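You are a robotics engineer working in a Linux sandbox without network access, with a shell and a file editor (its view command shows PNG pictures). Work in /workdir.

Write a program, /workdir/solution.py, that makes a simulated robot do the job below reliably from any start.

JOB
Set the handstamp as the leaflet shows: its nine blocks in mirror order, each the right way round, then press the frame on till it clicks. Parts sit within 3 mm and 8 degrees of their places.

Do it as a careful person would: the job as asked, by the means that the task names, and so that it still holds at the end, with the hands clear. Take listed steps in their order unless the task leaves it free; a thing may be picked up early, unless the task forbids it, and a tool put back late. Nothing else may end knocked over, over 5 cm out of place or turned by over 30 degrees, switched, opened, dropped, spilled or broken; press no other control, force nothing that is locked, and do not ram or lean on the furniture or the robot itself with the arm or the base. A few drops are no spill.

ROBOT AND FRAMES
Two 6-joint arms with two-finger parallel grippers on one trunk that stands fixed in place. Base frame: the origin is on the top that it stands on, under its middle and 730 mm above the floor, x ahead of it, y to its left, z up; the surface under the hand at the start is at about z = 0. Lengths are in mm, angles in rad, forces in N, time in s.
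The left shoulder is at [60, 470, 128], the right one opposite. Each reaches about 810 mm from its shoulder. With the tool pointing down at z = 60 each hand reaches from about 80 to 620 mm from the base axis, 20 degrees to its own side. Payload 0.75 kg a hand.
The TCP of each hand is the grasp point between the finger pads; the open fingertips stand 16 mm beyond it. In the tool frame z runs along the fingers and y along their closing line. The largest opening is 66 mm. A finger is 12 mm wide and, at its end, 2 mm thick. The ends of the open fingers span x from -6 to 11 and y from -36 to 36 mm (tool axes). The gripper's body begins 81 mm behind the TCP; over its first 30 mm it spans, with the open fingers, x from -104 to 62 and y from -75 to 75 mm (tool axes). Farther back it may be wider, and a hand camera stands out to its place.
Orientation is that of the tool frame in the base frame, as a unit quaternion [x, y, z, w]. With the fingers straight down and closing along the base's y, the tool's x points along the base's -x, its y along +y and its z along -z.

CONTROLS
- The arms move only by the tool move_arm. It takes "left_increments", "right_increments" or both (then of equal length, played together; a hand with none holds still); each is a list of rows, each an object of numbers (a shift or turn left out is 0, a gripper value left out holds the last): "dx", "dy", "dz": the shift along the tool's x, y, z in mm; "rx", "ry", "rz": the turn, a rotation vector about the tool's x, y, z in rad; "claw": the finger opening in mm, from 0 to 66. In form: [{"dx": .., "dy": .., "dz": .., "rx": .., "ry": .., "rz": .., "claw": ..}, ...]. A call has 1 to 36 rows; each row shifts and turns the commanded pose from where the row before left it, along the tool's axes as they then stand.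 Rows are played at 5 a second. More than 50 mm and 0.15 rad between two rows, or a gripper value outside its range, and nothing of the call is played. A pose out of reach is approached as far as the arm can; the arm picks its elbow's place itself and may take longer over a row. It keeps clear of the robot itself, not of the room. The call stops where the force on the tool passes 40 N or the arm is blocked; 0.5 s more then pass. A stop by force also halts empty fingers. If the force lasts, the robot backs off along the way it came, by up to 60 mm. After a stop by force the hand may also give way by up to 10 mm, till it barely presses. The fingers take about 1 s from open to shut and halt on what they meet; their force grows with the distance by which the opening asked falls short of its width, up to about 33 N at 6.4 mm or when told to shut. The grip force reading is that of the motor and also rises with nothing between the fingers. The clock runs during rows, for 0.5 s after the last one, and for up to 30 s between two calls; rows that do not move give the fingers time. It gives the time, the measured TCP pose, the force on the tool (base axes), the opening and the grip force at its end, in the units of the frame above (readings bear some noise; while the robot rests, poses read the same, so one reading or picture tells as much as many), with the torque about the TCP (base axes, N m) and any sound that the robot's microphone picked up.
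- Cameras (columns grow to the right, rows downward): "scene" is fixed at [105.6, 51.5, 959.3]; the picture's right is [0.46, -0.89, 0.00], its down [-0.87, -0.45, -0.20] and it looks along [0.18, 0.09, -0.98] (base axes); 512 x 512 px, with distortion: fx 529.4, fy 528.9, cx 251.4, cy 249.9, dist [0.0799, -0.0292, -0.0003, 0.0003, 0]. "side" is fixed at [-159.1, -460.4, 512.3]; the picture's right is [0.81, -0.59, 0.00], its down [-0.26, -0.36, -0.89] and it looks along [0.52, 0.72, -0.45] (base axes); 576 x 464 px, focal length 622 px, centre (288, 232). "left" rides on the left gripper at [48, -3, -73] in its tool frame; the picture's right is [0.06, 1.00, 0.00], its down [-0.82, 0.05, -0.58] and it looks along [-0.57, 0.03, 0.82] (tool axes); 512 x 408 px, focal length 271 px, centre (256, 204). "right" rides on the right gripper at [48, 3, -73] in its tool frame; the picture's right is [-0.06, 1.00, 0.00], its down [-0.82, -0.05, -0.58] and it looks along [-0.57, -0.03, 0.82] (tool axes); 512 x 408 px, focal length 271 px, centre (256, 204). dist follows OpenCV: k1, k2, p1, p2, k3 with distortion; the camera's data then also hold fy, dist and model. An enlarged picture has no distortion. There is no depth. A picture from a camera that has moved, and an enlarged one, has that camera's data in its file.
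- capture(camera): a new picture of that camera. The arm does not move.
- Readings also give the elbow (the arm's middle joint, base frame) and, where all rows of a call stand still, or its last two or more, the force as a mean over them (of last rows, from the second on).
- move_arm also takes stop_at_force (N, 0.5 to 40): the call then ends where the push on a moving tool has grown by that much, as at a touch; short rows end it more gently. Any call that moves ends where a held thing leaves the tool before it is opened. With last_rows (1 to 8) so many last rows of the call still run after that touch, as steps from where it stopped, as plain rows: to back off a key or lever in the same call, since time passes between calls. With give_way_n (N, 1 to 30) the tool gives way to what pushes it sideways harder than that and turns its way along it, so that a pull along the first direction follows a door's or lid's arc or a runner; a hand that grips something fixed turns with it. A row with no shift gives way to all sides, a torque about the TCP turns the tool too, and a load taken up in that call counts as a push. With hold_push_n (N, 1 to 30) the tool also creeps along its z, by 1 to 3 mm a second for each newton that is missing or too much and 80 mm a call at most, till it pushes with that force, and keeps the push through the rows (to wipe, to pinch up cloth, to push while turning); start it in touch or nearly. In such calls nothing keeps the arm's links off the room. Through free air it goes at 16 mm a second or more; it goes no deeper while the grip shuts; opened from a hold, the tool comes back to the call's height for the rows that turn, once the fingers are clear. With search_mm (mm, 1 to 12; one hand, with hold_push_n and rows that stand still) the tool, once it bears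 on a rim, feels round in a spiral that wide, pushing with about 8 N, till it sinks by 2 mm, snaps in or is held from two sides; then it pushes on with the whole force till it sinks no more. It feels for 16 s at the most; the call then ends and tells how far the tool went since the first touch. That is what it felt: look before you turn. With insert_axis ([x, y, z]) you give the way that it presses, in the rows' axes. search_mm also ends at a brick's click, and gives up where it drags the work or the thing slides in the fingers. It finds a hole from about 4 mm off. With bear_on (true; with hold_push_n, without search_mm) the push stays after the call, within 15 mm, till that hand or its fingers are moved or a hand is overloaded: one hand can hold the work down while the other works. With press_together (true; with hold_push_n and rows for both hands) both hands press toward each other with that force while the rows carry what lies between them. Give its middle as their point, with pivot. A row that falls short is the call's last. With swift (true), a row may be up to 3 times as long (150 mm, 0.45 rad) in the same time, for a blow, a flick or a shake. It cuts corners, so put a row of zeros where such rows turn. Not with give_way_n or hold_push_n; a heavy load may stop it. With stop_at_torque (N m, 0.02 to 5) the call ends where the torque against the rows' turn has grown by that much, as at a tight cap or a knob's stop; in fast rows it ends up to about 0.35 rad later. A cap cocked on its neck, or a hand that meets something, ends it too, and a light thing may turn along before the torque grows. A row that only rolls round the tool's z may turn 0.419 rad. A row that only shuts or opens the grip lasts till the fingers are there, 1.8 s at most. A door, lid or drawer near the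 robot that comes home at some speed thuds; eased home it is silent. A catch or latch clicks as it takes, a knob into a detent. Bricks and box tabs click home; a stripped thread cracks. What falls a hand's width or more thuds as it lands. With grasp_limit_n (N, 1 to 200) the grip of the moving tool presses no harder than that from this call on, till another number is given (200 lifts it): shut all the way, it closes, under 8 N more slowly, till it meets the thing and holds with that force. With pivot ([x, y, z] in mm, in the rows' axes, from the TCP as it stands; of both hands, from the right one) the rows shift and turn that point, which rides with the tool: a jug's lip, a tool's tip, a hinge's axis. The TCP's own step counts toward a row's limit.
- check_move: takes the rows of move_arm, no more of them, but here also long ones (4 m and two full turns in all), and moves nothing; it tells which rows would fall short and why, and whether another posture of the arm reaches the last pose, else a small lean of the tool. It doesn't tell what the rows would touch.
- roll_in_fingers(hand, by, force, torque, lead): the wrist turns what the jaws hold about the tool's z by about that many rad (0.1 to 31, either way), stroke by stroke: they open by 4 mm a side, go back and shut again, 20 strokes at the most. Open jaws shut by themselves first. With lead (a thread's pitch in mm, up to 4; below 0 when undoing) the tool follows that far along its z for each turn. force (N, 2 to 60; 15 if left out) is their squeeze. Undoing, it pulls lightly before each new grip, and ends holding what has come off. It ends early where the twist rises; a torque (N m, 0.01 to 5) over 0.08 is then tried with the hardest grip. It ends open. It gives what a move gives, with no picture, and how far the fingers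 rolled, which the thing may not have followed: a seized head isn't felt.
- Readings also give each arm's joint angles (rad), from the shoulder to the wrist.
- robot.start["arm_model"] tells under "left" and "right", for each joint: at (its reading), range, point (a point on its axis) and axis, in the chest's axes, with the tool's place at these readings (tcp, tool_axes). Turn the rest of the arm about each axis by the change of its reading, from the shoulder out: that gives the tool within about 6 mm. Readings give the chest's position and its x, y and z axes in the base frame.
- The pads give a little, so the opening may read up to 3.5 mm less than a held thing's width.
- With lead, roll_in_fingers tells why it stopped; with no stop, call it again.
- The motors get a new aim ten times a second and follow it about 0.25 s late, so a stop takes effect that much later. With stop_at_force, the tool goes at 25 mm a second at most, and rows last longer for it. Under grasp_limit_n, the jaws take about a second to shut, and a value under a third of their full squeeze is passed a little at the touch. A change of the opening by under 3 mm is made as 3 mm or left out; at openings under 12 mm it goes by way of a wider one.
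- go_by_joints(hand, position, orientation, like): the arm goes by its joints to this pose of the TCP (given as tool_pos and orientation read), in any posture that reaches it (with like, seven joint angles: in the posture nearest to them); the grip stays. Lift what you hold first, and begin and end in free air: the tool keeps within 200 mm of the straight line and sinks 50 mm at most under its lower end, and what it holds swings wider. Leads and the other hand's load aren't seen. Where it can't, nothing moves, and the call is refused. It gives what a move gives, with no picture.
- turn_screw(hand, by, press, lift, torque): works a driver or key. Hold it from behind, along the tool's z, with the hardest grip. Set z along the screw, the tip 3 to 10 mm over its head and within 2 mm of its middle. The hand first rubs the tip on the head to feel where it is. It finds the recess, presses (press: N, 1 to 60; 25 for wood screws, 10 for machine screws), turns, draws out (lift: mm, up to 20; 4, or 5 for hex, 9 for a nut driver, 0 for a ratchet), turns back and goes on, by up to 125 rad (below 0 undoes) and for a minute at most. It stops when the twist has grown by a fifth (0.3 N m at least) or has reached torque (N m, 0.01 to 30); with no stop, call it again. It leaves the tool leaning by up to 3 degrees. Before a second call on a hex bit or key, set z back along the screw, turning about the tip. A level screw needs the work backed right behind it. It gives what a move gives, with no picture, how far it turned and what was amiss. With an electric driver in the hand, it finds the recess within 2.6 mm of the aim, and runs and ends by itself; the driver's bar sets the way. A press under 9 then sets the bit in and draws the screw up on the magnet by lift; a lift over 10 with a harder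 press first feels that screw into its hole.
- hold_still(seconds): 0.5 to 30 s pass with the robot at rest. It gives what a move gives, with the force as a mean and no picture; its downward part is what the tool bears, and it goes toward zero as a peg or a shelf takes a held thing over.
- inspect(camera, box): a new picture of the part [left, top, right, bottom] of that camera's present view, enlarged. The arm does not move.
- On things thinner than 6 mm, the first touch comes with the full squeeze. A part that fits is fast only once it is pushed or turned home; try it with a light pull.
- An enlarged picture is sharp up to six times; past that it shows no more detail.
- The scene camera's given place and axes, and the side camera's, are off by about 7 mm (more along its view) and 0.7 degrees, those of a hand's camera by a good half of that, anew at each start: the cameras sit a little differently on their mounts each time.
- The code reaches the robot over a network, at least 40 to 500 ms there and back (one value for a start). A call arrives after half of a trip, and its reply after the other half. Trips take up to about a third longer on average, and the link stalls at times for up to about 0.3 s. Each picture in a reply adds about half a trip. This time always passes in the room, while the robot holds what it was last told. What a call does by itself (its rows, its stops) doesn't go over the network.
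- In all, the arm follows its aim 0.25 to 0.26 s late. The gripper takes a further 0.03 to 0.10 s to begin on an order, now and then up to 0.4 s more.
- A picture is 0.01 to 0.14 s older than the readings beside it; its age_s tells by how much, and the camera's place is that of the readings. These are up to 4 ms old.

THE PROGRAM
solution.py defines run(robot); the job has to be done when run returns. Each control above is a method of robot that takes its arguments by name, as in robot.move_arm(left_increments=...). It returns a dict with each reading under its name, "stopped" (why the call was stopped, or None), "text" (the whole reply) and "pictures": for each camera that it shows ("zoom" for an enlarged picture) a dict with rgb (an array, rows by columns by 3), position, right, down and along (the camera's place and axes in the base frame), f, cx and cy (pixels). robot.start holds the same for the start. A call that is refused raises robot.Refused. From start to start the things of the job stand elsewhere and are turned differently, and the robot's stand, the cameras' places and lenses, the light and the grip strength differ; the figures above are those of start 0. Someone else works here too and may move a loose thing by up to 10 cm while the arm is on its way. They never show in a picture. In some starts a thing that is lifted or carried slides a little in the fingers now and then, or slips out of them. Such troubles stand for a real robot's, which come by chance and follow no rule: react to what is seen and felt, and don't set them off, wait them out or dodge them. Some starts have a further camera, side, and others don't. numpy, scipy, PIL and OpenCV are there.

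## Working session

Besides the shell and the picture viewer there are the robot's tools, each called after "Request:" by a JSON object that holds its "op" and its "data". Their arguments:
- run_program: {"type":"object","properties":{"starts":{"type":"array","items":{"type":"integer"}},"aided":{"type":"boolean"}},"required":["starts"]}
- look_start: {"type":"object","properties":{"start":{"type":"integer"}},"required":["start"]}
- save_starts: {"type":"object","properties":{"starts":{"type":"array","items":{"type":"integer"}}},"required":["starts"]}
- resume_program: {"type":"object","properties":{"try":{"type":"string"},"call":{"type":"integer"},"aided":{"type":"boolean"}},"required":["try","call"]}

Start 0 reads:
clock: 0.0
left_tool_pos: [347.3, 277.5, 275.7]
left_orientation: [-0.001, 1.0, 0.002, -0.004]
left_ft_force: [-0.3, 0.1, 0.1]
left_ft_torque: [-0.01, 0.04, 0.02]
left_grip_width: 65.9
left_finger_force: 0.0
left_joint angles: [0.59, -0.026, 0.0, 1.443, 0.0, 1.735, 0.592]
left_elbow: [103.0, 440.9, 428.9]
right_tool_pos: [347.4, -69.6, 243.3]
right_orientation: [-0.001, 1.0, -0.006, -0.004]
right_ft_force: [-1.0, 0.8, -0.5]
right_ft_torque: [-0.01, -0.03, -0.02]
right_grip_width: 65.9
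right_finger_force: 0.0
right_joint angles: [0.948, 0.564, 0.0, 0.691, 0.0, 1.902, 0.946]
right_elbow: [183.1, -298.9, 350.0]
chest position: [-0.1, -0.2, 128.1]
chest axes: [[1.0, 0.0004, 0.0], [-0.0004, 1.0, 0.0], [0.0, 0.0, 1.0]]
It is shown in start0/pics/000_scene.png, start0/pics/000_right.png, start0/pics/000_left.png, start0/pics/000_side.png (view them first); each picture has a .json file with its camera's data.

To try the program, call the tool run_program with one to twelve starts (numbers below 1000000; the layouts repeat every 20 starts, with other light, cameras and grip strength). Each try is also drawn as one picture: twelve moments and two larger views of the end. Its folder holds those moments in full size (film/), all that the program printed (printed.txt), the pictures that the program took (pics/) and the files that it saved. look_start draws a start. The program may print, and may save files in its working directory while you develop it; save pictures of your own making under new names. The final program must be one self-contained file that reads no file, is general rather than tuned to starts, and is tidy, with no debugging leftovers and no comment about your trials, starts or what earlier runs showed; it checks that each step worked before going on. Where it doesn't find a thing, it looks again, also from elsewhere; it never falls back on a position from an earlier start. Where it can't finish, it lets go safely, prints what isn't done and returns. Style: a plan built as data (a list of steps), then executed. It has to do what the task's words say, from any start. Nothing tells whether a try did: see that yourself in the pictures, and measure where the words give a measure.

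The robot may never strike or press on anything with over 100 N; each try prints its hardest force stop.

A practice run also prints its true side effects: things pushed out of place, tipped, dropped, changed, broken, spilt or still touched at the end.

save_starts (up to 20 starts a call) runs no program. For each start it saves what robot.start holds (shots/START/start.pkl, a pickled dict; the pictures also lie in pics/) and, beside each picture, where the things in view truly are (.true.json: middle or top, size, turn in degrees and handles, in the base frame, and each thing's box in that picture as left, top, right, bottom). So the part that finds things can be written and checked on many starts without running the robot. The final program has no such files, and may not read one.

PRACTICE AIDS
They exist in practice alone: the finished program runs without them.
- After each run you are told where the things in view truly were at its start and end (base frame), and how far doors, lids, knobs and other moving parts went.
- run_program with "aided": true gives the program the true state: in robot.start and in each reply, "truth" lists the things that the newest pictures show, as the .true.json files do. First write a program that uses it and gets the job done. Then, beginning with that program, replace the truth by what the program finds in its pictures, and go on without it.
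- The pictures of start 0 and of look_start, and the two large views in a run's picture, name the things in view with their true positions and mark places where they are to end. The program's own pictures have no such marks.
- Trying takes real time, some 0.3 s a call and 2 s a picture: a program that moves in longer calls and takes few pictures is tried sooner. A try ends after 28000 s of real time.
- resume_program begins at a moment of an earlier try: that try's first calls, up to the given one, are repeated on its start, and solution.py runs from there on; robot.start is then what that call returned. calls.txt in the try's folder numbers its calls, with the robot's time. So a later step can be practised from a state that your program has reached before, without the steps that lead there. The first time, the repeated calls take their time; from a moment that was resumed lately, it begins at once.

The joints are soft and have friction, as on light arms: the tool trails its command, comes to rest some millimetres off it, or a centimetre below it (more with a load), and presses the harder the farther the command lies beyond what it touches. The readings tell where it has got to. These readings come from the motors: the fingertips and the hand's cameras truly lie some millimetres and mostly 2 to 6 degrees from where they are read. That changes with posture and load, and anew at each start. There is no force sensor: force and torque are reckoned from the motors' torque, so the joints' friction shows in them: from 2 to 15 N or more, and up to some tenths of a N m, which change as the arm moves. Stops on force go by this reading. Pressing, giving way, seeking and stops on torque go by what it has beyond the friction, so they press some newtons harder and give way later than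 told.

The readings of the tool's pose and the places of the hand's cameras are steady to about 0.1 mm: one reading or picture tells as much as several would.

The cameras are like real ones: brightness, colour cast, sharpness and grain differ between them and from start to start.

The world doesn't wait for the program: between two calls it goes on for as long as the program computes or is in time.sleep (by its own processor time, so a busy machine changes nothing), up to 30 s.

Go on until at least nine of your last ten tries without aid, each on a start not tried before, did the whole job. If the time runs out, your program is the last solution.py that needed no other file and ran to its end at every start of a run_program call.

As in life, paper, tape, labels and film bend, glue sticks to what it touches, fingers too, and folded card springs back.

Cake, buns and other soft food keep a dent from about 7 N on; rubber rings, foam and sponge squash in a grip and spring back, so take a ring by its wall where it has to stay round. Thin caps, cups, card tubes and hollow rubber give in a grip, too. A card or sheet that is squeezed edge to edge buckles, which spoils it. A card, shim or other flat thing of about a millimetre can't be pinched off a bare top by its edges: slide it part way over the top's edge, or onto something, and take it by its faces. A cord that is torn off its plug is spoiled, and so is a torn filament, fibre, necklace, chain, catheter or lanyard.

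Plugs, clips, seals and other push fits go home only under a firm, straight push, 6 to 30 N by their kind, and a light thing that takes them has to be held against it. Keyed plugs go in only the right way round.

```bash
cd /workdir; ls -laR . | head -50; for f in start0/pics/*.json; do echo $f; cat $f; echo; done; nproc; free -g; python3 -V
```

```text
.:
total 16
drwxr-xr-x  4 agent agent 4096 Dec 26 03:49 .
drwxr-xr-x 22 root  root  4096 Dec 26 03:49 ..
drwxr-xr-x  2 agent agent 4096 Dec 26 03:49 pics
drwxr-xr-x  3 agent agent 4096 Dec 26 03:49 start0

./pics:
total 8
drwxr-xr-x 2 agent agent 4096 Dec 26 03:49 .
drwxr-xr-x 4 agent agent 4096 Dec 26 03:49 ..

./start0:
total 12
drwxr-xr-x 3 agent agent 4096 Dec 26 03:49 .
drwxr-xr-x 4 agent agent 4096 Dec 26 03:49 ..
drwxr-xr-x 2 agent agent 4096 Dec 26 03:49 pics

./start0/pics:
total 1372
drwxr-xr-x 2 agent agent   4096 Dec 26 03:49 .
drwxr-xr-x 3 agent agent   4096 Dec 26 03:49 ..
-rw-r--r-- 1 agent agent    193 Jan  1  1970 000_left.json
-rw-r--r-- 1 agent agent 240203 Jan  1  1970 000_left.png
-rw-r--r-- 1 agent agent    196 Jan  1  1970 000_right.json
-rw-r--r-- 1 agent agent 317994 Jan  1  1970 000_right.png
-rw-r--r-- 1 agent agent    273 Jan  1  1970 000_scene.json
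-rw-r--r-- 1 agent agent 418053 Jan  1  1970 000_scene.png
-rw-r--r-- 1 agent agent    194 Jan  1  1970 000_side.json
-rw-r--r-- 1 agent agent 394173 Jan  1  1970 000_side.png
start0/pics/000_left.json
{"position": [300.0, 273.5, 349.3], "right": [-0.0608, 0.9981, 0.0063], "down": [0.8217, 0.0465, 0.568], "along": [0.5666, 0.0397, -0.823], "f": 270.7, "cx": 256.0, "cy": 204.0, "age_s": 0.047}
start0/pics/000_right.json
{"position": [300.3, -66.2, 317.7], "right": [0.0577, 0.9983, -0.0126], "down": [0.8217, -0.0403, 0.5685], "along": [0.567, -0.0432, -0.8226], "f": 270.7, "cx": 256.0, "cy": 204.0, "age_s": 0.021}
start0/pics/000_scene.json
{"position": [105.6, 51.5, 959.3], "right": [0.4587, -0.8886, 0.0], "down": [-0.8705, -0.4494, -0.2009], "along": [0.1785, 0.0921, -0.9796], "f": 529.4, "cx": 251.4, "cy": 249.9, "fy": 528.9, "dist": [0.0799, -0.0292, -0.0003, 0.0003, 0], "model": "radial", "age_s": 0.028}
start0/pics/000_side.json
{"position": [-159.1, -460.4, 512.3], "right": [0.8091, -0.5877, 0.0], "down": [-0.2644, -0.3641, -0.893], "along": [0.5248, 0.7226, -0.45], "f": 622.5, "cx": 288.0, "cy": 232.0, "age_s": 0.029}
2
               total        used        free      shared  buff/cache   available
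Mem:               3           0           3           0           0           3
Swap:              0           0           0
Python 3.13.15
```

View /workdir/start0/pics/000_scene.png

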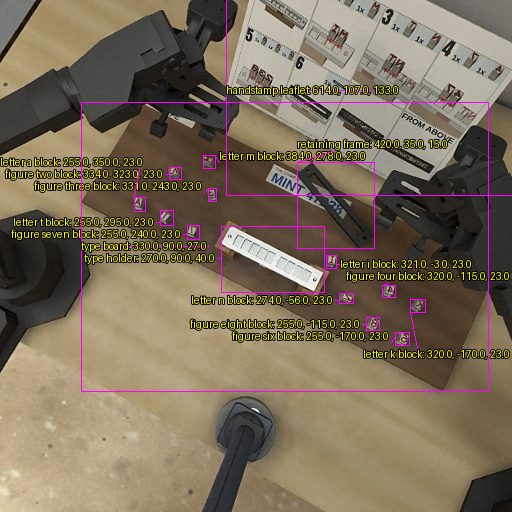

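View /workdir/start0/pics/000_right.png

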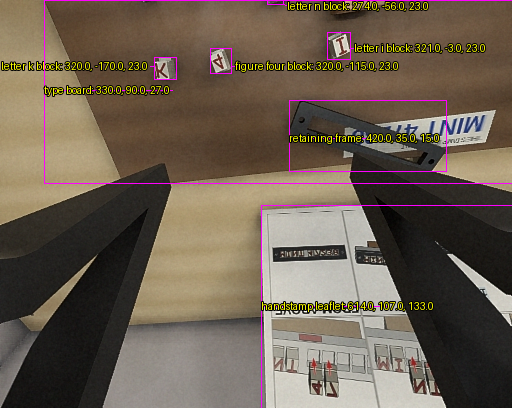

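View /workdir/start0/pics/000_left.png

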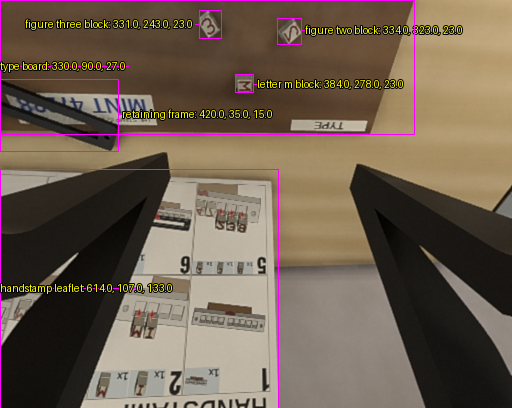

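View /workdir/start0/pics/000_side.png

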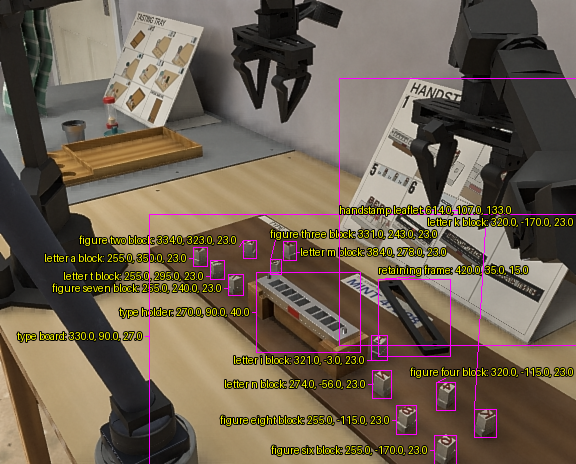

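Request:
{"op": "save_starts", "data": {"starts": [0,1,2,3,4,5,6,7,8,9,10,11,12,13,14,15,16,17,18,19]}}

```text
shots/0: start.pkl, pics/000_scene.true.json, pics/000_right.true.json, pics/000_left.true.json, pics/000_side.true.json
shots/1: start.pkl, pics/000_scene.true.json, pics/000_right.true.json, pics/000_left.true.json, pics/000_side.true.json
shots/2: start.pkl, pics/000_scene.true.json, pics/000_right.true.json, pics/000_left.true.json, pics/000_side.true.json
shots/3: start.pkl, pics/000_scene.true.json, pics/000_right.true.json, pics/000_left.true.json, pics/000_side.true.json
shots/4: start.pkl, pics/000_scene.true.json, pics/000_right.true.json, pics/000_left.true.json, pics/000_side.true.json
shots/5: start.pkl, pics/000_scene.true.json, pics/000_right.true.json, pics/000_left.true.json, pics/000_side.true.json
shots/6: start.pkl, pics/000_scene.true.json, pics/000_right.true.json, pics/000_left.true.json, pics/000_side.true.json
shots/7: start.pkl, pics/000_scene.true.json, pics/000_right.true.json, pics/000_left.true.json, pics/000_side.true.json
shots/8: start.pkl, pics/000_scene.true.json, pics/000_right.true.json, pics/000_left.true.json, pics/000_side.true.json
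shots/9: start.pkl, pics/000_scene.true.json, pics/000_right.true.json, pics/000_left.true.json, pics/000_side.true.json
shots/10: start.pkl, pics/000_scene.true.json, pics/000_right.true.json, pics/000_left.true.json, pics/000_side.true.json
shots/11: start.pkl, pics/000_scene.true.json, pics/000_right.true.json, pics/000_left.true.json, pics/000_side.true.json
shots/12: start.pkl, pics/000_scene.true.json, pics/000_right.true.json, pics/000_left.true.json, pics/000_side.true.json
shots/13: start.pkl, pics/000_scene.true.json, pics/000_right.true.json, pics/000_left.true.json, pics/000_side.true.json
shots/14: start.pkl, pics/000_scene.true.json, pics/000_right.true.json, pics/000_left.true.json, pics/000_side.true.json
shots/15: start.pkl, pics/000_scene.true.json, pics/000_right.true.json, pics/000_left.true.json, pics/000_side.true.json
shots/16: start.pkl, pics/000_scene.true.json, pics/000_right.true.json, pics/000_left.true.json, pics/000_side.true.json
shots/17: start.pkl, pics/000_scene.true.json, pics/000_right.true.json, pics/000_left.true.json, pics/000_side.true.json
shots/18: start.pkl, pics/000_scene.true.json, pics/000_right.true.json, pics/000_left.true.json, pics/000_side.true.json
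shots/19: start.pkl, pics/000_scene.true.json, pics/000_right.true.json, pics/000_left.true.json, pics/000_side.true.json
```

```bash
cd /workdir; ls -la shots/0 shots/0/pics; cat shots/0/pics/000_scene.true.json; echo; python3 -c "
import pickle
d=pickle.load(open('shots/0/start.pkl','rb'))
for k,v in d.items():
    if k=='pictures':
        for c,p in v.items():
            print(c,{a:(b if a!='rgb' else b.shape) for a,b in p.items()})
    else: print(k,':',v)
"; pip list 2>/dev/null
```

```text
shots/0:
total 2796
drwxr-xr-x  3 agent agent    4096 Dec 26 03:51 .
drwxr-xr-x 22 agent agent    4096 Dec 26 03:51 ..
drwxr-xr-x  2 agent agent    4096 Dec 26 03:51 pics
-rw-r--r--  1 agent agent 2846780 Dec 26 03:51 start.pkl

shots/0/pics:
total 1372
drwxr-xr-x 2 agent agent   4096 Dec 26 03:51 .
drwxr-xr-x 3 agent agent   4096 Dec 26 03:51 ..
-rw-r--r-- 1 agent agent    193 Jan  1  1970 000_left.json
-rw-r--r-- 1 agent agent 241551 Jan  1  1970 000_left.png
-rw-r--r-- 1 agent agent   2463 Jan  1  1970 000_left.true.json
-rw-r--r-- 1 agent agent    196 Jan  1  1970 000_right.json
-rw-r--r-- 1 agent agent 327913 Jan  1  1970 000_right.png
-rw-r--r-- 1 agent agent   2494 Jan  1  1970 000_right.true.json
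-rw-r--r-- 1 agent agent    273 Jan  1  1970 000_scene.json
-rw-r--r-- 1 agent agent 407705 Jan  1  1970 000_scene.png
-rw-r--r-- 1 agent agent   2767 Jan  1  1970 000_scene.true.json
-rw-r--r-- 1 agent agent    194 Jan  1  1970 000_side.json
-rw-r--r-- 1 agent agent 377720 Jan  1  1970 000_side.png
-rw-r--r-- 1 agent agent   2767 Jan  1  1970 000_side.true.json
{"time_s": 0.0, "things": [{"name": "letter m block", "centre": [384.0, 278.0, 23.0], "size": [12.0, 19.0, 26.0], "yaw": 3.0, "tilt": 0, "foot_top_z": [10.0, 37.0], "box": [203, 155, 215, 168]}, {"name": "letter i block", "centre": [321.0, -3.0, 23.0], "size": [12.0, 19.0, 26.0], "yaw": -73.0, "tilt": 0, "foot_top_z": [10.0, 37.0], "box": [326, 255, 336, 268]}, {"name": "letter n block", "centre": [274.0, -56.0, 23.0], "size": [12.0, 19.0, 26.0], "yaw": -176.0, "tilt": 0, "foot_top_z": [10.0, 37.0], "box": [339, 293, 353, 303]}, {"name": "letter t block", "centre": [255.0, 295.0, 23.0], "size": [12.0, 19.0, 26.0], "yaw": -99.0, "tilt": 0, "foot_top_z": [10.0, 37.0], "box": [160, 210, 173, 225]}, {"name": "figure four block", "centre": [320.0, -115.0, 23.0], "size": [12.0, 19.0, 26.0], "yaw": -79.0, "tilt": 0, "foot_top_z": [10.0, 37.0], "box": [382, 285, 395, 297]}, {"name": "figure seven block", "centre": [255.0, 240.0, 23.0], "size": [12.0, 19.0, 26.0], "yaw": -84.0, "tilt": 0, "foot_top_z": [10.0, 37.0], "box": [187, 225, 199, 239]}, {"name": "figure two block", "centre": [334.0, 323.0, 23.0], "size": [12.0, 19.0, 26.0], "yaw": 41.0, "tilt": 0, "foot_top_z": [10.0, 37.0], "box": [169, 167, 181, 179]}, {"name": "figure three block", "centre": [331.0, 243.0, 23.0], "size": [12.0, 19.0, 26.0], "yaw": -54.0, "tilt": 0, "foot_top_z": [10.0, 37.0], "box": [208, 188, 216, 201]}, {"name": "figure eight block", "centre":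 [255.0, -115.0, 23.0], "size": [12.0, 19.0, 26.0], "yaw": -87.0, "tilt": 0, "foot_top_z": [10.0, 37.0], "box": [366, 317, 379, 330]}, {"name": "retaining frame", "centre": [420.0, 35.0, 15.0], "size": [178.0, 36.0, 9.0], "yaw": -114.0, "tilt": 0, "foot_top_z": [10.0, 19.0], "box": [297, 162, 374, 248]}, {"name": "letter k block", "centre": [320.0, -170.0, 23.0], "size": [12.0, 19.0, 26.0], "yaw": -96.0, "tilt": 0, "foot_top_z": [10.0, 37.0], "box": [410, 299, 425, 312]}, {"name": "figure six block", "centre": [255.0, -170.0, 23.0], "size": [12.0, 19.0, 26.0], "yaw": -83.0, "tilt": 0, "foot_top_z": [10.0, 37.0], "box": [395, 332, 409, 345]}, {"name": "type holder", "centre": [270.0, 90.0, 40.0], "size": [178.0, 36.0, 56.0], "yaw": -90.0, "tilt": 0, "foot_top_z": [12.0, 68.0], "box": [221, 226, 324, 292]}, {"name": "letter a block", "centre": [255.0, 350.0, 23.0], "size": [12.0, 19.0, 26.0], "yaw": -76.0, "tilt": 0, "foot_top_z": [10.0, 37.0], "box": [134, 197, 145, 211]}, {"name": "type board", "centre": [330.0, 90.0, 27.0], "size": [720.0, 240.0, 54.0], "yaw": -90.0, "tilt": 0, "foot_top_z": [0.0, 54.0], "box": [81, 102, 488, 391]}, {"name": "handstamp leaflet", "centre": [614.0, 107.0, 133.0], "size": [420.0, 193.0, 265.0], "yaw": -93.0, "tilt": 0, "foot_top_z": [0.0, 265.0], "box": [226, -17, 519, 195]}]}
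stopped : None
text : clock: 0.0
left_tool_pos: [347.3, 277.5, 275.7]
left_orientation: [-0.001, 1.0, 0.002, -0.004]
left_ft_force: [-0.3, 0.1, 0.1]
left_ft_torque: [-0.01, 0.04, 0.02]
left_grip_width: 65.9
left_finger_force: 0.0
left_joint angles: [0.59, -0.026, 0.0, 1.443, 0.0, 1.735, 0.592]
left_elbow: [103.0, 440.9, 428.9]
right_tool_pos: [347.4, -69.6, 243.3]
right_orientation: [-0.001, 1.0, -0.006, -0.004]
right_ft_force: [-1.0, 0.8, -0.5]
right_ft_torque: [-0.01, -0.03, -0.02]
right_grip_width: 65.9
right_finger_force: 0.0
right_joint angles: [0.948, 0.564, 0.0, 0.691, 0.0, 1.902, 0.946]
right_elbow: [183.1, -298.9, 350.0]
chest position: [-0.1, -0.2, 128.1]
chest axes: [[1.0, 0.0004, 0.0], [-0.0004, 1.0, 0.0], [0.0, 0.0, 1.0]]
clock : 0.0
left_tool_pos : [347.3, 277.5, 275.7]
left_orientation : [-0.001, 1.0, 0.002, -0.004]
left_ft_force : [-0.3, 0.1, 0.1]
left_ft_torque : [-0.01, 0.04, 0.02]
left_grip_width : 65.9
left_finger_force : 0.0
left_joint angles : [0.59, -0.026, 0.0, 1.443, 0.0, 1.735, 0.592]
left_elbow : [103.0, 440.9, 428.9]
right_tool_pos : [347.4, -69.6, 243.3]
right_orientation : [-0.001, 1.0, -0.006, -0.004]
right_ft_force : [-1.0, 0.8, -0.5]
right_ft_torque : [-0.01, -0.03, -0.02]
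right_grip_width : 65.9
right_finger_force : 0.0
right_joint angles : [0.948, 0.564, 0.0, 0.691, 0.0, 1.902, 0.946]
right_elbow : [183.1, -298.9, 350.0]
chest position : [-0.1, -0.2, 128.1]
chest axes : [[1.0, 0.0004, 0.0], [-0.0004, 1.0, 0.0], [0.0, 0.0, 1.0]]
scene {'position': array([105.6,  51.5, 959.3]), 'right': array([ 0.4587, -0.8886,  0.    ]), 'down': array([-0.8705, -0.4494, -0.2009]), 'along': array([ 0.1785,  0.0921, -0.9796]), 'f': 529.4, 'cx': 251.4, 'cy': 249.9, 'fy': 528.9, 'dist': array([ 0.0799, -0.0292, -0.0003,  0.0003,  0.    ]), 'model': 'radial', 'age_s': 0.028, 'rgb': (512, 512, 3)}
right {'position': array([300.3, -66.2, 317.7]), 'right': array([ 0.0577,  0.9983, -0.0126]), 'down': array([ 0.8217, -0.0403,  0.5685]), 'along': array([ 0.567 , -0.0432, -0.8226]), 'f': 270.7, 'cx': 256.0, 'cy': 204.0, 'age_s': 0.021, 'rgb': (408, 512, 3)}
left {'position': array([300. , 273.5, 349.3]), 'right': array([-0.0608,  0.9981,  0.0063]), 'down': array([0.8217, 0.0465, 0.568 ]), 'along': array([ 0.5666,  0.0397, -0.823 ]), 'f': 270.7, 'cx': 256.0, 'cy': 204.0, 'age_s': 0.047, 'rgb': (408, 512, 3)}
side {'position': array([-159.1, -460.4,  512.3]), 'right': array([ 0.8091, -0.5877,  0.    ]), 'down': array([-0.2644, -0.3641, -0.893 ]), 'along': array([ 0.5248,  0.7226, -0.45  ]), 'f': 622.5, 'cx': 288.0, 'cy': 232.0, 'age_s': 0.029, 'rgb': (464, 576, 3)}
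arm_model : {'left': {'at': [0.59044, -0.02618, 0.0, 1.44321, 0.0007, 1.73538, 0.59097], 'range': [[-3.05433, 3.05433], [-1.81514, 1.22173], [0.0, 0.0], [0.03491, 3.10669], [-3.05433, 3.05433], [-1.8326, 2.19911], [-3.05433, 3.05433]], 'point': [[60.0, 470.0, -48.0], [60.0, 470.0, 0.0], [60.0, 470.0, 0.0], [102.9, 441.2, 301.5], [267.1, 331.2, 332.1], [349.2, 276.2, 347.5], [348.2, 276.7, 242.7]], 'axis': [[0.0, 0.0, -1.0], [0.5568, 0.8307, 0.0], [0.0, 0.0, 0.0], [0.5568, 0.8307, 0.0], [-0.8209, 0.5502, -0.1532], [0.5569, 0.8306, -0.0008], [0.0093, -0.0053, 0.9999]], 'slides': [False, False, False, False, False, False, False], 'tcp': [347.4, 277.2, 147.7], 'tool_axes': [[-1.0, -0.0011, 0.0085], [-0.001, 1.0, 0.0053], [-0.0085, 0.0053, -1.0]]}, 'right': {'at': [0.94789, 0.56409, 0.0, 0.69063, 0.00017, 1.90241, 0.94527], 'range': [[-3.05433, 3.05433], [-1.81514, 1.22173], [0.0, 0.0], [0.03491, 3.10669], [-3.05433, 3.05433], [-1.8326, 2.19911], [-3.05433, 3.05433]], 'point': [[60.0, -470.0, -48.0], [60.0, -470.0, 0.0], [60.0, -470.0, 0.0], [182.9, -298.9, 221.7], [293.8, -144.5, 283.9], [349.3, -67.3, 315.0], [348.3, -68.6, 210.2]], 'axis': [[0.0, 0.0, 1.0], [-0.8122, 0.5834, 0.0], [0.0, 0.0, 0.0], [-0.8122, 0.5834, 0.0], [0.5545, 0.772, 0.3108], [-0.8122, 0.5833, 0.0001], [-0.0091, -0.0125, -0.9999]], 'slides': [False, False, False, False, False, False, False], 'tcp': [347.5, -69.8, 115.3], 'tool_axes': [[-1.0, -0.0019, 0.0083], [-0.002, 0.9999, -0.0125], [-0.0083, -0.0125, -0.9999]]}}
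```

```bash
cd /workdir; mkdir -p v; python3 -c "
import pickle,json,numpy as np,cv2
for s in range(20):
    d=pickle.load(open(f'shots/{s}/start.pkl','rb'))
    t=json.load(open(f'shots/{s}/pics/000_scene.true.json'))['things']
    print('==',s,d['left_tool_pos'],d['right_tool_pos'],list(d['pictures']), d['pictures']['scene']['position'],d['pictures']['scene']['f'],d['pictures']['scene']['rgb'].shape, np.round(d['arm_model']['left']['point'][1]))
    print('  ','; '.join(f\"{x['name'].replace('letter ','').replace('figure ','').replace(' block','')} {int(x['centre'][0])},{int(x['centre'][1])},{int(x['centre'][2])} {int(x['yaw'])}\" for x in t))
ims=[pickle.load(open(f'shots/{s}/start.pkl','rb'))['pictures']['scene']['rgb'] for s in range(20)]
ims=[cv2.resize(i,(512,512)) for i in ims]
for k in range(0,20,6):
    g=ims[k:k+6]
    while len(g)<6: g.append(np.zeros_like(g[0]))
    cv2.imwrite(f'v/sc{k}.png',np.vstack([np.hstack(g[:3]),np.hstack(g[3:])])[...,::-1])
"; python3 -m pip list 2>/dev/null; python3 -c "import cv2,scipy,PIL,numpy;print(cv2.__version__,scipy.__version__,PIL.__version__,numpy.__version__)"; fc-list | head -30; which gcc g++
```

```text
== 0 [347.3, 277.5, 275.7] [347.4, -69.6, 243.3] ['scene', 'right', 'left', 'side'] [105.6  51.5 959.3] 529.4 (512, 512, 3) [ 60. 470.   0.]
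   m 384,278,23 3; i 321,-3,23 -73; n 274,-56,23 -176; t 255,295,23 -99; four 320,-115,23 -79; seven 255,240,23 -84; two 334,323,23 41; three 331,243,23 -54; eight 255,-115,23 -87; retaining frame 420,35,15 -114; k 320,-170,23 -96; six 255,-170,23 -83; type holder 270,90,40 -90; a 255,350,23 -76; type board 330,90,27 -90; handstamp leaflet 614,107,133 -93
== 1 [345.4, 80.3, 244.2] [291.6, -202.0, 308.6] ['scene', 'right', 'left', 'side'] [-191.1   -3.7 1290.7] 691.0 (512, 512, 3) [ 60. 470.   0.]
   m 407,123,23 -130; i 336,-175,23 -161; n 271,-187,23 -31; t 255,145,23 -99; four 322,-229,23 -10; seven 279,60,23 12; two 320,200,23 -80; three 342,52,23 176; eight 248,-245,23 171; retaining frame 397,-133,15 94; type holder 270,-60,40 -90; a 255,200,23 -76; type board 330,-60,27 -90; k 320,-320,23 -96; six 255,-320,23 -83; handstamp leaflet 589,-163,133 -90
== 2 [347.7, 232.4, 245.5] [332.4, -122.3, 271.9] ['scene', 'right', 'left', 'side'] [  -2.6   44.8 1007.2] 632.2 (512, 512, 3) [ 60. 470.   0.]
   m 282,252,23 -74; i 257,-76,23 -5; n 210,-134,23 164; t 205,245,23 -99; four 270,-165,23 -79; seven 200,170,23 91; two 270,300,23 -80; three 270,190,23 -8; eight 205,-165,23 -87; retaining frame 328,-31,15 90; a 205,300,23 -76; k 270,-220,23 -96; six 205,-220,23 -83; handstamp leaflet 556,-36,133 -84; type holder 220,40,40 -90; type board 280,40,27 -90
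== 3 [349.5, 59.4, 243.2] [312.0, -168.2, 245.2] ['scene', 'right', 'left', 'side'] [106.4  45.  977.1] 506.7 (512, 512, 3) [ 60. 470.   0.]
   m 299,168,23 -3; i 270,-160,23 -178; n 209,-184,23 138; t 221,188,23 -104; four 270,-215,23 -79; seven 205,140,23 -84; two 280,266,23 -67; three 302,70,23 -51; eight 228,-240,23 -133; retaining frame 344,-84,15 -101; k 270,-270,23 -96; type holder 220,-10,40 -90; type board 280,-10,27 -90; handstamp leaflet 560,5,133 -87; six 205,-270,23 -83; a 205,250,23 -76
== 4 [337.3, 110.9, 244.3] [350.6, -228.8, 245.5] ['scene', 'right', 'left', 'side'] [  15.2  -58.  1006.1] 563.6 (512, 512, 3) [ 60. 470.   0.]
   m 319,187,23 -174; i 224,-130,23 134; n 149,-149,23 -159; t 176,189,23 -123; four 260,-202,23 62; seven 150,116,23 -69; two 267,221,23 89; three 210,109,23 -26; eight 155,-215,23 -87; retaining frame 302,24,15 -68; k 220,-270,23 -96; handstamp leaflet 514,-96,133 -93; type board 230,-10,27 -90; type holder 170,-10,40 -90; six 155,-270,23 -83; a 155,250,23 -76
== 5 [309.9, 172.2, 245.2] [330.8, -126.9, 244.6] ['scene', 'right', 'left', 'side'] [-122.7   39.5  953.7] 590.9 (512, 512, 3) [ 60. 470.   0.]
   m 304,256,23 26; i 270,-110,23 -178; n 224,-129,23 125; t 211,258,23 -32; four 298,-168,23 55; seven 221,187,23 -57; two 294,318,23 -151; three 278,92,23 171; eight 245,-183,23 31; retaining frame 328,-42,15 89; k 270,-220,23 -96; type holder 220,40,40 -90; handstamp leaflet 530,-32,133 -88; type board 280,40,27 -90; six 205,-220,23 -83; a 205,300,23 -76
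== 6 [351.1, 51.3, 243.3] [342.9, -239.8, 245.1] ['scene', 'right', 'left', 'side'] [ -74.7  -49.6 1275.7] 691.0 (512, 512, 3) [ 60. 470.   0.]
   m 337,156,23 -9; i 312,-143,23 -13; n 284,-182,23 -140; t 255,145,23 -99; four 320,-265,23 -79; seven 275,75,23 22; two 322,232,23 -76; three 320,90,23 -8; eight 268,-269,23 -120; retaining frame 407,-120,15 65; k 320,-320,23 -96; type holder 270,-60,40 -90; six 255,-320,23 -83; type board 330,-60,27 -90; a 255,200,23 -76; handstamp leaflet 591,-19,133 -93
== 7 [327.7, 134.8, 244.2] [329.0, -131.9, 245.4] ['scene', 'right', 'left', 'side'] [ -91.6   21.9 1313.2] 691.0 (512, 512, 3) [ 60. 470.   0.]
   m 304,173,23 108; i 270,-160,23 -178; n 205,-160,23 -102; t 205,195,23 -99; four 270,-215,23 -79; seven 233,142,23 -1; two 257,341,23 -55; three 271,125,23 -8; eight 234,-224,23 -61; retaining frame 336,-19,15 -45; type holder 220,-10,40 -90; k 270,-270,23 -96; type board 280,-10,27 -90; handstamp leaflet 554,80,133 -93; a 205,250,23 -76; six 205,-270,23 -83
== 8 [349.3, 63.3, 243.4] [318.6, -271.5, 286.4] ['scene', 'right', 'left', 'side'] [-37.5 -11.1 989. ] 554.0 (512, 512, 3) [ 60. 470.   0.]
   m 401,149,23 158; i 345,-176,23 18; n 255,-210,23 -102; t 287,170,23 173; four 334,-254,23 136; seven 289,57,23 -149; two 311,247,23 -103; three 320,90,23 -8; eight 255,-265,23 -87; retaining frame 388,-74,15 -30; type holder 270,-60,40 -90; type board 330,-60,27 -90; k 320,-320,23 -96; six 255,-320,23 -83; a 255,200,23 -76; handstamp leaflet 621,-144,133 -93
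== 9 [320.0, 152.7, 244.3] [307.0, -176.8, 266.7] ['scene', 'right', 'left', 'side'] [-30.1  -9.5 943.7] 497.5 (512, 512, 3) [ 60. 470.   0.]
   m 325,167,23 -165; i 338,-114,23 180; n 205,-160,23 -102; t 205,195,23 -99; four 323,-176,23 72; seven 205,140,23 -84; two 279,313,23 -38; three 261,119,23 109; eight 227,-216,23 -2; retaining frame 378,15,15 -77; k 270,-270,23 -96; a 205,250,23 -76; handstamp leaflet 537,66,133 -92; six 205,-270,23 -83; type holder 220,-10,40 -90; type board 280,-10,27 -90
== 10 [288.6, 32.8, 242.8] [341.5, -297.3, 266.4] ['scene', 'right', 'left', 'side'] [ -92.2 -128.   997.6] 500.7 (512, 512, 3) [ 60. 470.   0.]
   m 330,157,23 169; i 266,-97,23 -114; n 205,-210,23 -102; t 222,139,23 91; four 307,-239,23 146; seven 205,90,23 -84; two 262,255,23 35; three 259,102,23 -132; eight 204,-288,23 -131; retaining frame 358,3,15 -114; type holder 220,-60,40 -90; type board 280,-60,27 -90; k 270,-320,23 -96; six 205,-320,23 -83; a 205,200,23 -76; handstamp leaflet 567,-159,133 -90
== 11 [339.8, 101.3, 244.7] [306.6, -177.0, 245.1] ['scene', 'right', 'left', 'side'] [ 43.3 109.3 967.3] 492.1 (512, 512, 3) [ 60. 470.   0.]
   m 300,143,23 73; i 333,-118,23 -143; n 220,-128,23 -95; t 205,195,23 -99; four 270,-215,23 -79; seven 220,108,23 -27; two 294,317,23 37; three 256,105,23 37; eight 230,-225,23 -117; retaining frame 381,9,15 -102; k 270,-270,23 -96; type holder 220,-10,40 -90; six 205,-270,23 -83; type board 280,-10,27 -90; handstamp leaflet 560,71,133 -95; a 205,250,23 -76
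== 12 [345.7, 79.8, 264.0] [315.5, -275.0, 308.6] ['scene', 'right', 'left', 'side'] [ -75.7 -121.1  979.1] 492.7 (512, 512, 3) [ 60. 470.   0.]
   m 352,128,23 51; i 274,-191,23 50; n 196,-214,23 73; t 236,159,23 106; four 270,-265,23 -79; seven 219,108,23 -31; two 274,255,23 107; three 285,99,23 87; eight 247,-231,23 88; retaining frame 309,-25,15 105; k 270,-320,23 -96; type holder 220,-60,40 -90; type board 280,-60,27 -90; a 205,200,23 -76; six 205,-320,23 -83; handstamp leaflet 563,-119,133 -92
== 13 [289.4, 24.9, 243.8] [306.2, -285.5, 346.8] ['scene', 'right', 'left', 'side'] [477.  -48.8 987.3] 557.1 (512, 512, 3) [ 60. 470.   0.]
   m 428,63,23 107; i 364,-293,23 -94; n 277,-279,23 -140; t 287,118,23 -129; four 320,-315,23 -79; seven 283,17,23 31; two 320,150,23 -80; three 318,-53,23 84; eight 255,-315,23 -87; retaining frame 411,-79,15 97; type holder 270,-110,40 -90; a 255,150,23 -76; type board 330,-110,27 -90; k 320,-370,23 -96; six 255,-370,23 -83; handstamp leaflet 626,-159,133 -91
== 14 [280.0, 76.1, 277.1] [316.6, -157.4, 245.1] ['scene', 'right', 'left', 'side'] [  57.6 -193.   961.8] 481.2 (512, 512, 3) [ 60. 470.   0.]
   m 330,203,23 -12; i 264,-104,23 -178; n 228,-178,23 -21; t 205,195,23 -99; four 311,-200,23 -56; seven 205,140,23 -84; two 257,269,23 137; three 270,140,23 -8; eight 205,-215,23 -87; retaining frame 379,63,15 74; k 270,-270,23 -96; type holder 220,-10,40 -90; six 205,-270,23 -83; type board 280,-10,27 -90; handstamp leaflet 572,-34,133 -90; a 205,250,23 -76
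== 15 [334.0, 118.4, 244.2] [324.6, -140.9, 244.3] ['scene', 'right', 'left', 'side'] [ -57.4   87.6 1362.6] 691.0 (512, 512, 3) [ 60. 470.   0.]
   m 365,172,23 165; i 268,-69,23 -96; n 201,-152,23 -168; t 227,198,23 126; four 340,-167,23 150; seven 205,140,23 -84; two 315,245,23 -74; three 330,66,23 -56; eight 202,-242,23 -91; retaining frame 365,-44,15 59; k 270,-270,23 -96; handstamp leaflet 542,-147,133 -90; type holder 220,-10,40 -90; type board 280,-10,27 -90; six 205,-270,23 -83; a 205,250,23 -76
== 16 [330.9, 127.2, 244.5] [302.2, -185.0, 245.2] ['scene', 'right', 'left', 'side'] [ 115.1   56.5 1006.5] 491.9 (512, 512, 3) [ 60. 470.   0.]
   m 373,186,23 129; i 317,-102,23 122; n 255,-160,23 -102; t 255,195,23 -99; four 340,-219,23 140; seven 255,140,23 -84; two 292,238,23 -135; three 347,32,23 46; eight 263,-191,23 16; retaining frame 409,-68,15 85; k 320,-270,23 -96; six 255,-270,23 -83; type holder 270,-10,40 -90; a 255,250,23 -76; type board 330,-10,27 -90; handstamp leaflet 615,-66,133 -89
== 17 [342.6, 91.3, 244.1] [357.2, -302.0, 292.6] ['scene', 'right', 'left', 'side'] [105.9 -50.1 978. ] 454.3 (512, 512, 3) [ 60. 470.   0.]
   m 380,139,23 -75; i 357,-176,23 -141; n 255,-210,23 -102; t 255,145,23 -99; four 368,-276,23 145; seven 254,107,23 85; two 294,264,23 77; three 342,64,23 84; eight 255,-265,23 -87; retaining frame 416,2,15 89; a 255,200,23 -76; type holder 270,-60,40 -90; k 320,-320,23 -96; type board 330,-60,27 -90; six 255,-320,23 -83; handstamp leaflet 579,-59,133 -90
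== 18 [327.6, 135.4, 245.0] [314.0, -163.4, 244.8] ['scene', 'right', 'left', 'side'] [  15.4   26.3 1003.4] 495.4 (512, 512, 3) [ 60. 470.   0.]
   m 351,199,23 -68; i 326,-128,23 1; n 237,-135,23 55; t 205,195,23 -99; four 268,-199,23 143; seven 219,158,23 89; two 253,341,23 -102; three 314,139,23 62; eight 225,-237,23 29; retaining frame 360,10,15 -100; k 270,-270,23 -96; six 205,-270,23 -83; type holder 220,-10,40 -90; a 205,250,23 -76; type board 280,-10,27 -90; handstamp leaflet 573,-49,133 -90
== 19 [332.8, 122.3, 244.1] [313.0, -167.1, 276.1] ['scene', 'right', 'left', 'side'] [-21.7  55.8 987.4] 539.5 (512, 512, 3) [ 60. 470.   0.]
   m 281,163,23 -162; i 207,-132,23 106; n 155,-160,23 -102; t 155,195,23 -99; four 222,-191,23 20; seven 155,140,23 -84; two 240,311,23 -66; three 220,140,23 -8; eight 169,-212,23 -113; retaining frame 260,-10,15 -90; handstamp leaflet 516,99,133 -94; k 220,-270,23 -96; type board 230,-10,27 -90; type holder 170,-10,40 -90; a 155,250,23 -76; six 155,-270,23 -83
4.12.0 1.16.1 12.3.0 2.3.5bash: fc-list: command not found
which: no gcc in (/usr/local/sbin:/usr/local/bin:/usr/sbin:/usr/bin:/sbin:/bin)
which: no g++ in (/usr/local/sbin:/usr/local/bin:/usr/sbin:/usr/bin:/sbin:/bin)
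```

View /workdir/v/sc0.png

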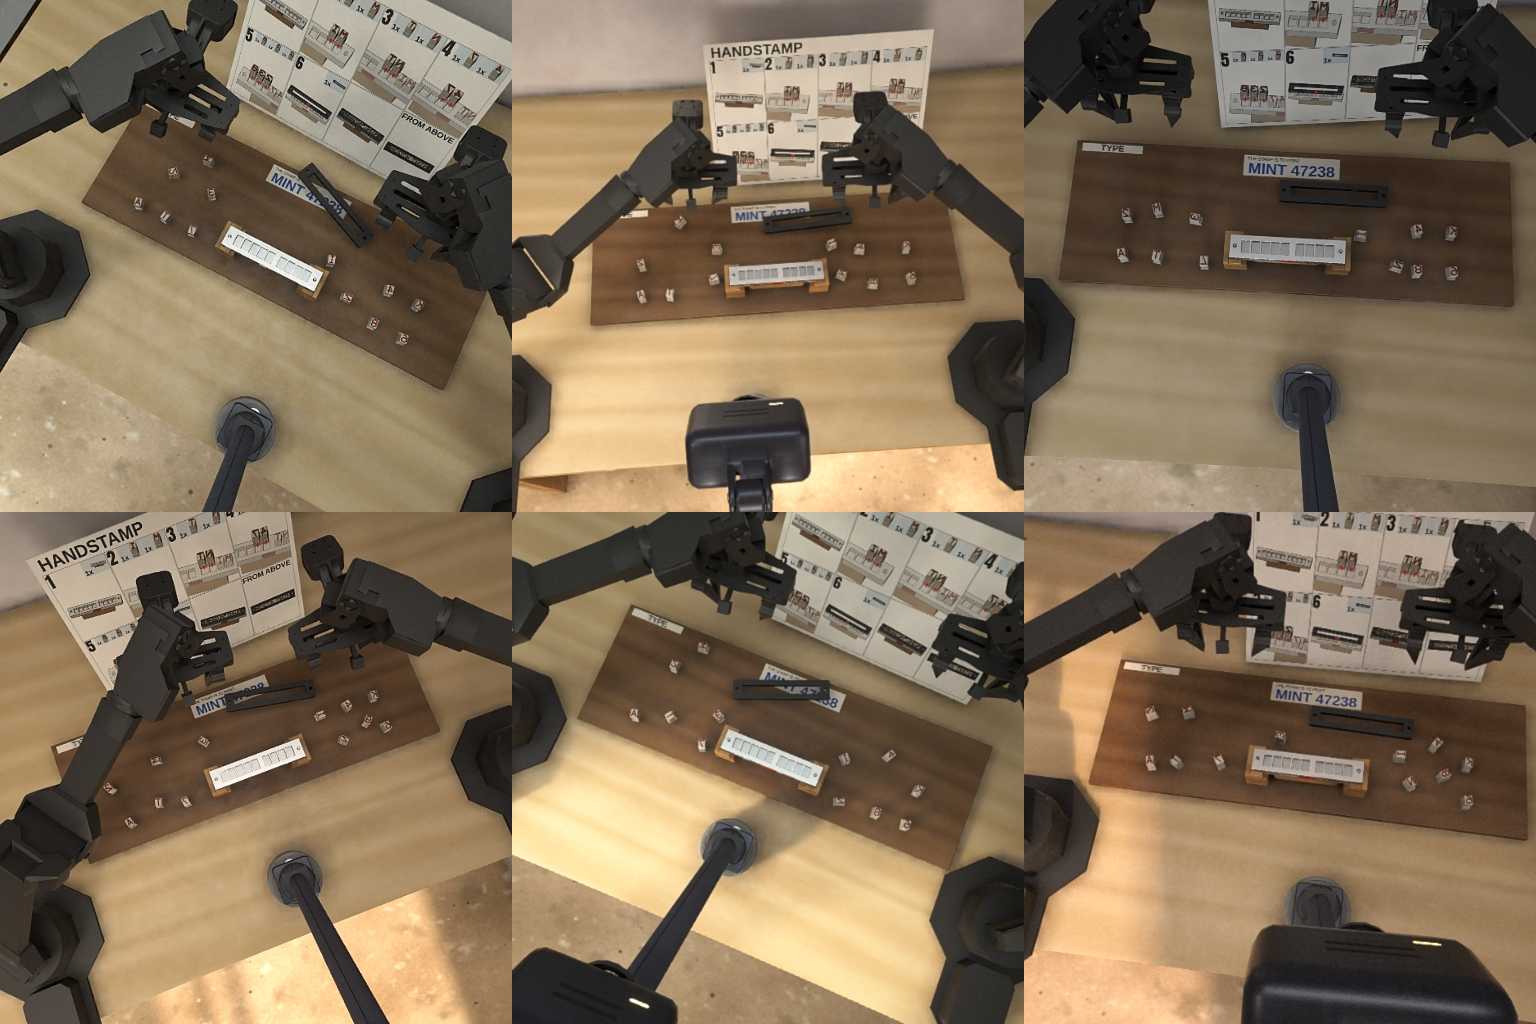

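```bash
cd /workdir; cat > lib0.py <<'EOF'
import numpy as np, cv2, pickle
from scipy.spatial.transform import Rotation as Rot
DOWN = np.diag([-1.0, 1.0, -1.0])
def Rz(a): return Rot.from_rotvec([0,0,a]).as_matrix()
def Ry(a): return Rot.from_rotvec([0,a,0]).as_matrix()
def Rx(a): return Rot.from_rotvec([a,0,0]).as_matrix()
class Arm:
    def __init__(s, robot, name):
        s.robot=robot; s.name=name; s.last=robot.start
        s.p,s.R=s.read(robot.start)
    def read(s,r=None):
        r=r or s.last
        return np.array(r[s.name+'_tool_pos'],float), Rot.from_quat(r[s.name+'_orientation']).as_matrix()
    def rows(s,p,R,step=40,turn=0.14):
        p=np.array(p,float)
        rv=Rot.from_matrix(s.R.T@R).as_rotvec()
        n=max(1,int(np.ceil(max(np.linalg.norm(p-s.p)/step,np.linalg.norm(rv)/turn))))
        out=[]; Rc=s.R.copy()
        for i in range(n):
            d=Rc.T@(p-s.p)/n
            out.append(dict(dx=d[0],dy=d[1],dz=d[2],rx=rv[0]/n,ry=rv[1]/n,rz=rv[2]/n))
            Rc=Rc@Rot.from_rotvec(rv/n).as_matrix()
        return [{k:float(v) for k,v in o.items()} for o in out]
    def go(s,p,R,claw=None,step=40,**kw):
        rows=s.rows(p,R,step)
        if claw is not None: rows[0]['claw']=claw
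        for i in range(0,len(rows),36):
            s.last=s.robot.move_arm(**{s.name+'_increments':rows[i:i+36]},**kw)
        s.p=np.array(p,float); s.R=R
        return s.last
EOF
cat lib0.py > solution.py; cat >> solution.py <<'EOF'
def run(robot):
    L=Arm(robot,'left'); R=Arm(robot,'right')
    r=L.go([300,330,250],DOWN); print(r['text'], list(r['pictures']))
    r=R.go([300,-330,250],DOWN); print(r['text'])
    r=robot.inspect(camera='scene',box=[180,20,440,200]); print(r['text'])
    r=robot.inspect(camera='scene',box=[190,40,320,130])
    r=robot.inspect(camera='scene',box=[300,40,430,130])
    r=robot.inspect(camera='scene',box=[190,110,320,200])
    r=robot.inspect(camera='scene',box=[300,110,430,200])
    r=robot.inspect(camera='scene',box=[205,240,325,320])
    r=robot.inspect(camera='side',box=[200,200,450,400])
    r=R.go([330,-160,220],Ry(-0.6)@DOWN); print(r['text'])
    r=robot.capture(camera='right')
    r=robot.inspect(camera='right',box=[130,0,400,200])
    r=R.go([270,-60,150],DOWN); print(r['text'])
    r=robot.capture(camera='right')
    r=robot.inspect(camera='right',box=[130,0,400,200]); print(r['text'],{k:v for k,v in r['pictures']['zoom'].items() if k!='rgb'})
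EOF
```

```text
(no output)
```

Request:
{"op": "run_program", "data": {"starts": [1], "aided": true}}

```text
start 1: the program ran to its end; ended at 11 s after 15 calls; force stops 0; side effects: none; picture: runs/002_start1/film.png
truly, at the start (base frame, mm): letter m block middle [407.0, 123.0, 23.0], turned -130.0 degrees; letter i block middle [336.0, -175.0, 23.0], turned -161.0 degrees; letter n block middle [271.0, -187.0, 23.0], turned -31.0 degrees; letter t block middle [255.0, 145.0, 23.0], turned -99.0 degrees; figure four block middle [322.0, -229.0, 23.0], turned -10.0 degrees; figure seven block middle [279.0, 60.0, 23.0], turned 12.0 degrees; figure two block middle [320.0, 200.0, 23.0], turned -80.0 degrees; figure three block middle [342.0, 52.0, 23.0], turned 176.0 degrees; figure eight block middle [248.0, -245.0, 23.0], turned 171.0 degrees; retaining frame middle [397.0, -133.0, 15.0], turned 94.0 degrees; type holder middle [270.0, -60.0, 40.0], turned -90.0 degrees; letter a block middle [255.0, 200.0, 23.0], turned -76.0 degrees; type board middle [330.0, -60.0, 27.0], turned -90.0 degrees; letter k block middle [320.0, -320.0, 23.0], turned -96.0 degrees; figure six block middle [255.0, -320.0, 23.0], turned -83.0 degrees; handstamp leaflet middle [589.0, -163.0, 133.0], turned -90.0 degrees
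truly, at the end (base frame, mm): letter m block middle [407.0, 123.0, 23.0], turned -130.0 degrees; letter i block middle [336.0, -175.0, 23.0], turned -161.0 degrees; letter n block middle [271.0, -187.0, 23.0], turned -31.0 degrees; letter t block middle [255.0, 145.0, 23.0], turned -99.0 degrees; figure four block middle [322.0, -229.0, 23.0], turned -10.0 degrees; figure seven block middle [279.0, 60.0, 23.0], turned 12.0 degrees; figure two block middle [320.0, 200.0, 23.0], turned -80.0 degrees; figure three block middle [342.0, 52.0, 23.0], turned 176.0 degrees; figure eight block middle [248.0, -245.0, 23.0], turned 171.0 degrees; retaining frame middle [397.0, -133.0, 15.0], turned 94.0 degrees; type holder middle [270.0, -60.0, 40.0], turned -90.0 degrees; type board middle [330.0, -60.0, 27.0], turned -90.0 degrees; letter a block middle [255.0, 200.0, 23.0], turned -76.0 degrees; figure six block middle [255.0, -320.0, 23.0], turned -83.0 degrees; letter k block middle [320.0, -320.0, 23.0], turned -96.0 degrees; handstamp leaflet middle [589.0, -163.0, 133.0], turned -90.0 degrees
07, -0.01]
left_grip_width: 65.9
left_finger_force: 0.1
left_joint angles: [0.515, -0.26, 0.0, 1.778, 0.009, 1.63, 0.513]
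left_elbow: [43.0, 480.0, 432.9]
right_tool_pos: [302.1, -328.2, 248.9]
right_orientation: [-0.001, 1.0, -0.002, -0.006]
right_ft_force: [4.4, 2.3, 1.9]
right_ft_torque: [-0.08, 0.11, -0.01]
right_grip_width: 65.9
right_finger_force: 0.1
right_joint angles: [0.527, -0.25, 0.0, 1.77, 0.003, 1.634, 0.525]
right_elbow: [46.1, -478.0, 432.9]
right joints allow a turn about the tool's z of: [2.443, -3.491]
chest position: [-0.1, 0.0, 128.1]
chest axes: [[1.0, 0.0, 0.0], [0.0, 1.0, 0.0], [0.0, 0.0, 1.0]]
1.98 times; it has an f, cx and cy of its own
clock: 8.1
left_tool_pos: [301.3, 331.8, 249.0]
left_orientation: [0.0, 1.0, -0.002, -0.004]
left_ft_force: [2.6, -1.2, 1.3]
left_ft_torque: [0.1, 0.06, 0.03]
left_grip_width: 65.9
left_finger_force: 0.0
left_joint angles: [0.515, -0.262, 0.0, 1.78, 0.009, 1.63, 0.513]
left_elbow: [42.0, 480.0, 433.1]
right_tool_pos: [328.6, -166.9, 221.1]
right_orientation: [0.003, 0.957, 0.001, 0.291]
right_ft_force: [-2.1, -3.5, -1.1]
right_ft_torque: [-0.07, 0.05, -0.06]
right_grip_width: 65.9
right_finger_force: 0.0
right_joint angles: [1.093, -0.049, 0.0, 1.766, -0.564, 1.187, 1.25]
right_elbow: [80.9, -429.9, 431.1]
right joints allow a turn about the tool's z of: [1.745, -4.189]
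chest position: [-0.1, 0.0, 128.1]
chest axes: [[1.0, 0.0, 0.0], [0.0, 1.0, 0.0], [0.0, 0.0, 1.0]]
clock: 10.6
left_tool_pos: [301.2, 331.9, 249.0]
left_orientation: [0.0, 1.0, -0.002, -0.004]
left_ft_force: [2.0, -2.2, 1.5]
left_ft_torque: [0.05, 0.05, 0.0]
left_grip_width: 65.9
left_finger_force: 0.1
left_joint angles: [0.515, -0.264, 0.0, 1.782, 0.009, 1.628, 0.513]
left_elbow: [42.0, 480.0, 433.1]
right_tool_pos: [269.8, -62.4, 152.9]
right_orientation: [0.0, 1.0, 0.0, 0.008]
right_ft_force: [-1.7, -4.5, -2.8]
right_ft_torque: [0.07, -0.09, 0.01]
right_grip_width: 65.9
right_finger_force: 0.0
right_joint angles: [1.101, 0.351, 0.0, 1.342, -0.012, 1.442, 1.103]
right_elbow: [132.2, -328.0, 388.9]
right joints allow a turn about the tool's z of: [1.92, -4.014]
chest position: [-0.1, 0.0, 128.1]
chest axes: [[1.0, 0.0, 0.0], [0.0, 1.0, 0.0], [0.0, 0.0, 1.0]]
1.90 times; it has an f, cx and cy of its own {'position': array([221.1, -58.4, 226.4]), 'right': array([ 0.0616,  0.9981, -0.    ]), 'down': array([ 0.8107, -0.05  ,  0.5833]), 'along': array([ 0.5822, -0.036 , -0.8123]), 'f': 513.4, 'cx': 238.9, 'cy': 386.8, 'age_s': 0.051}
```

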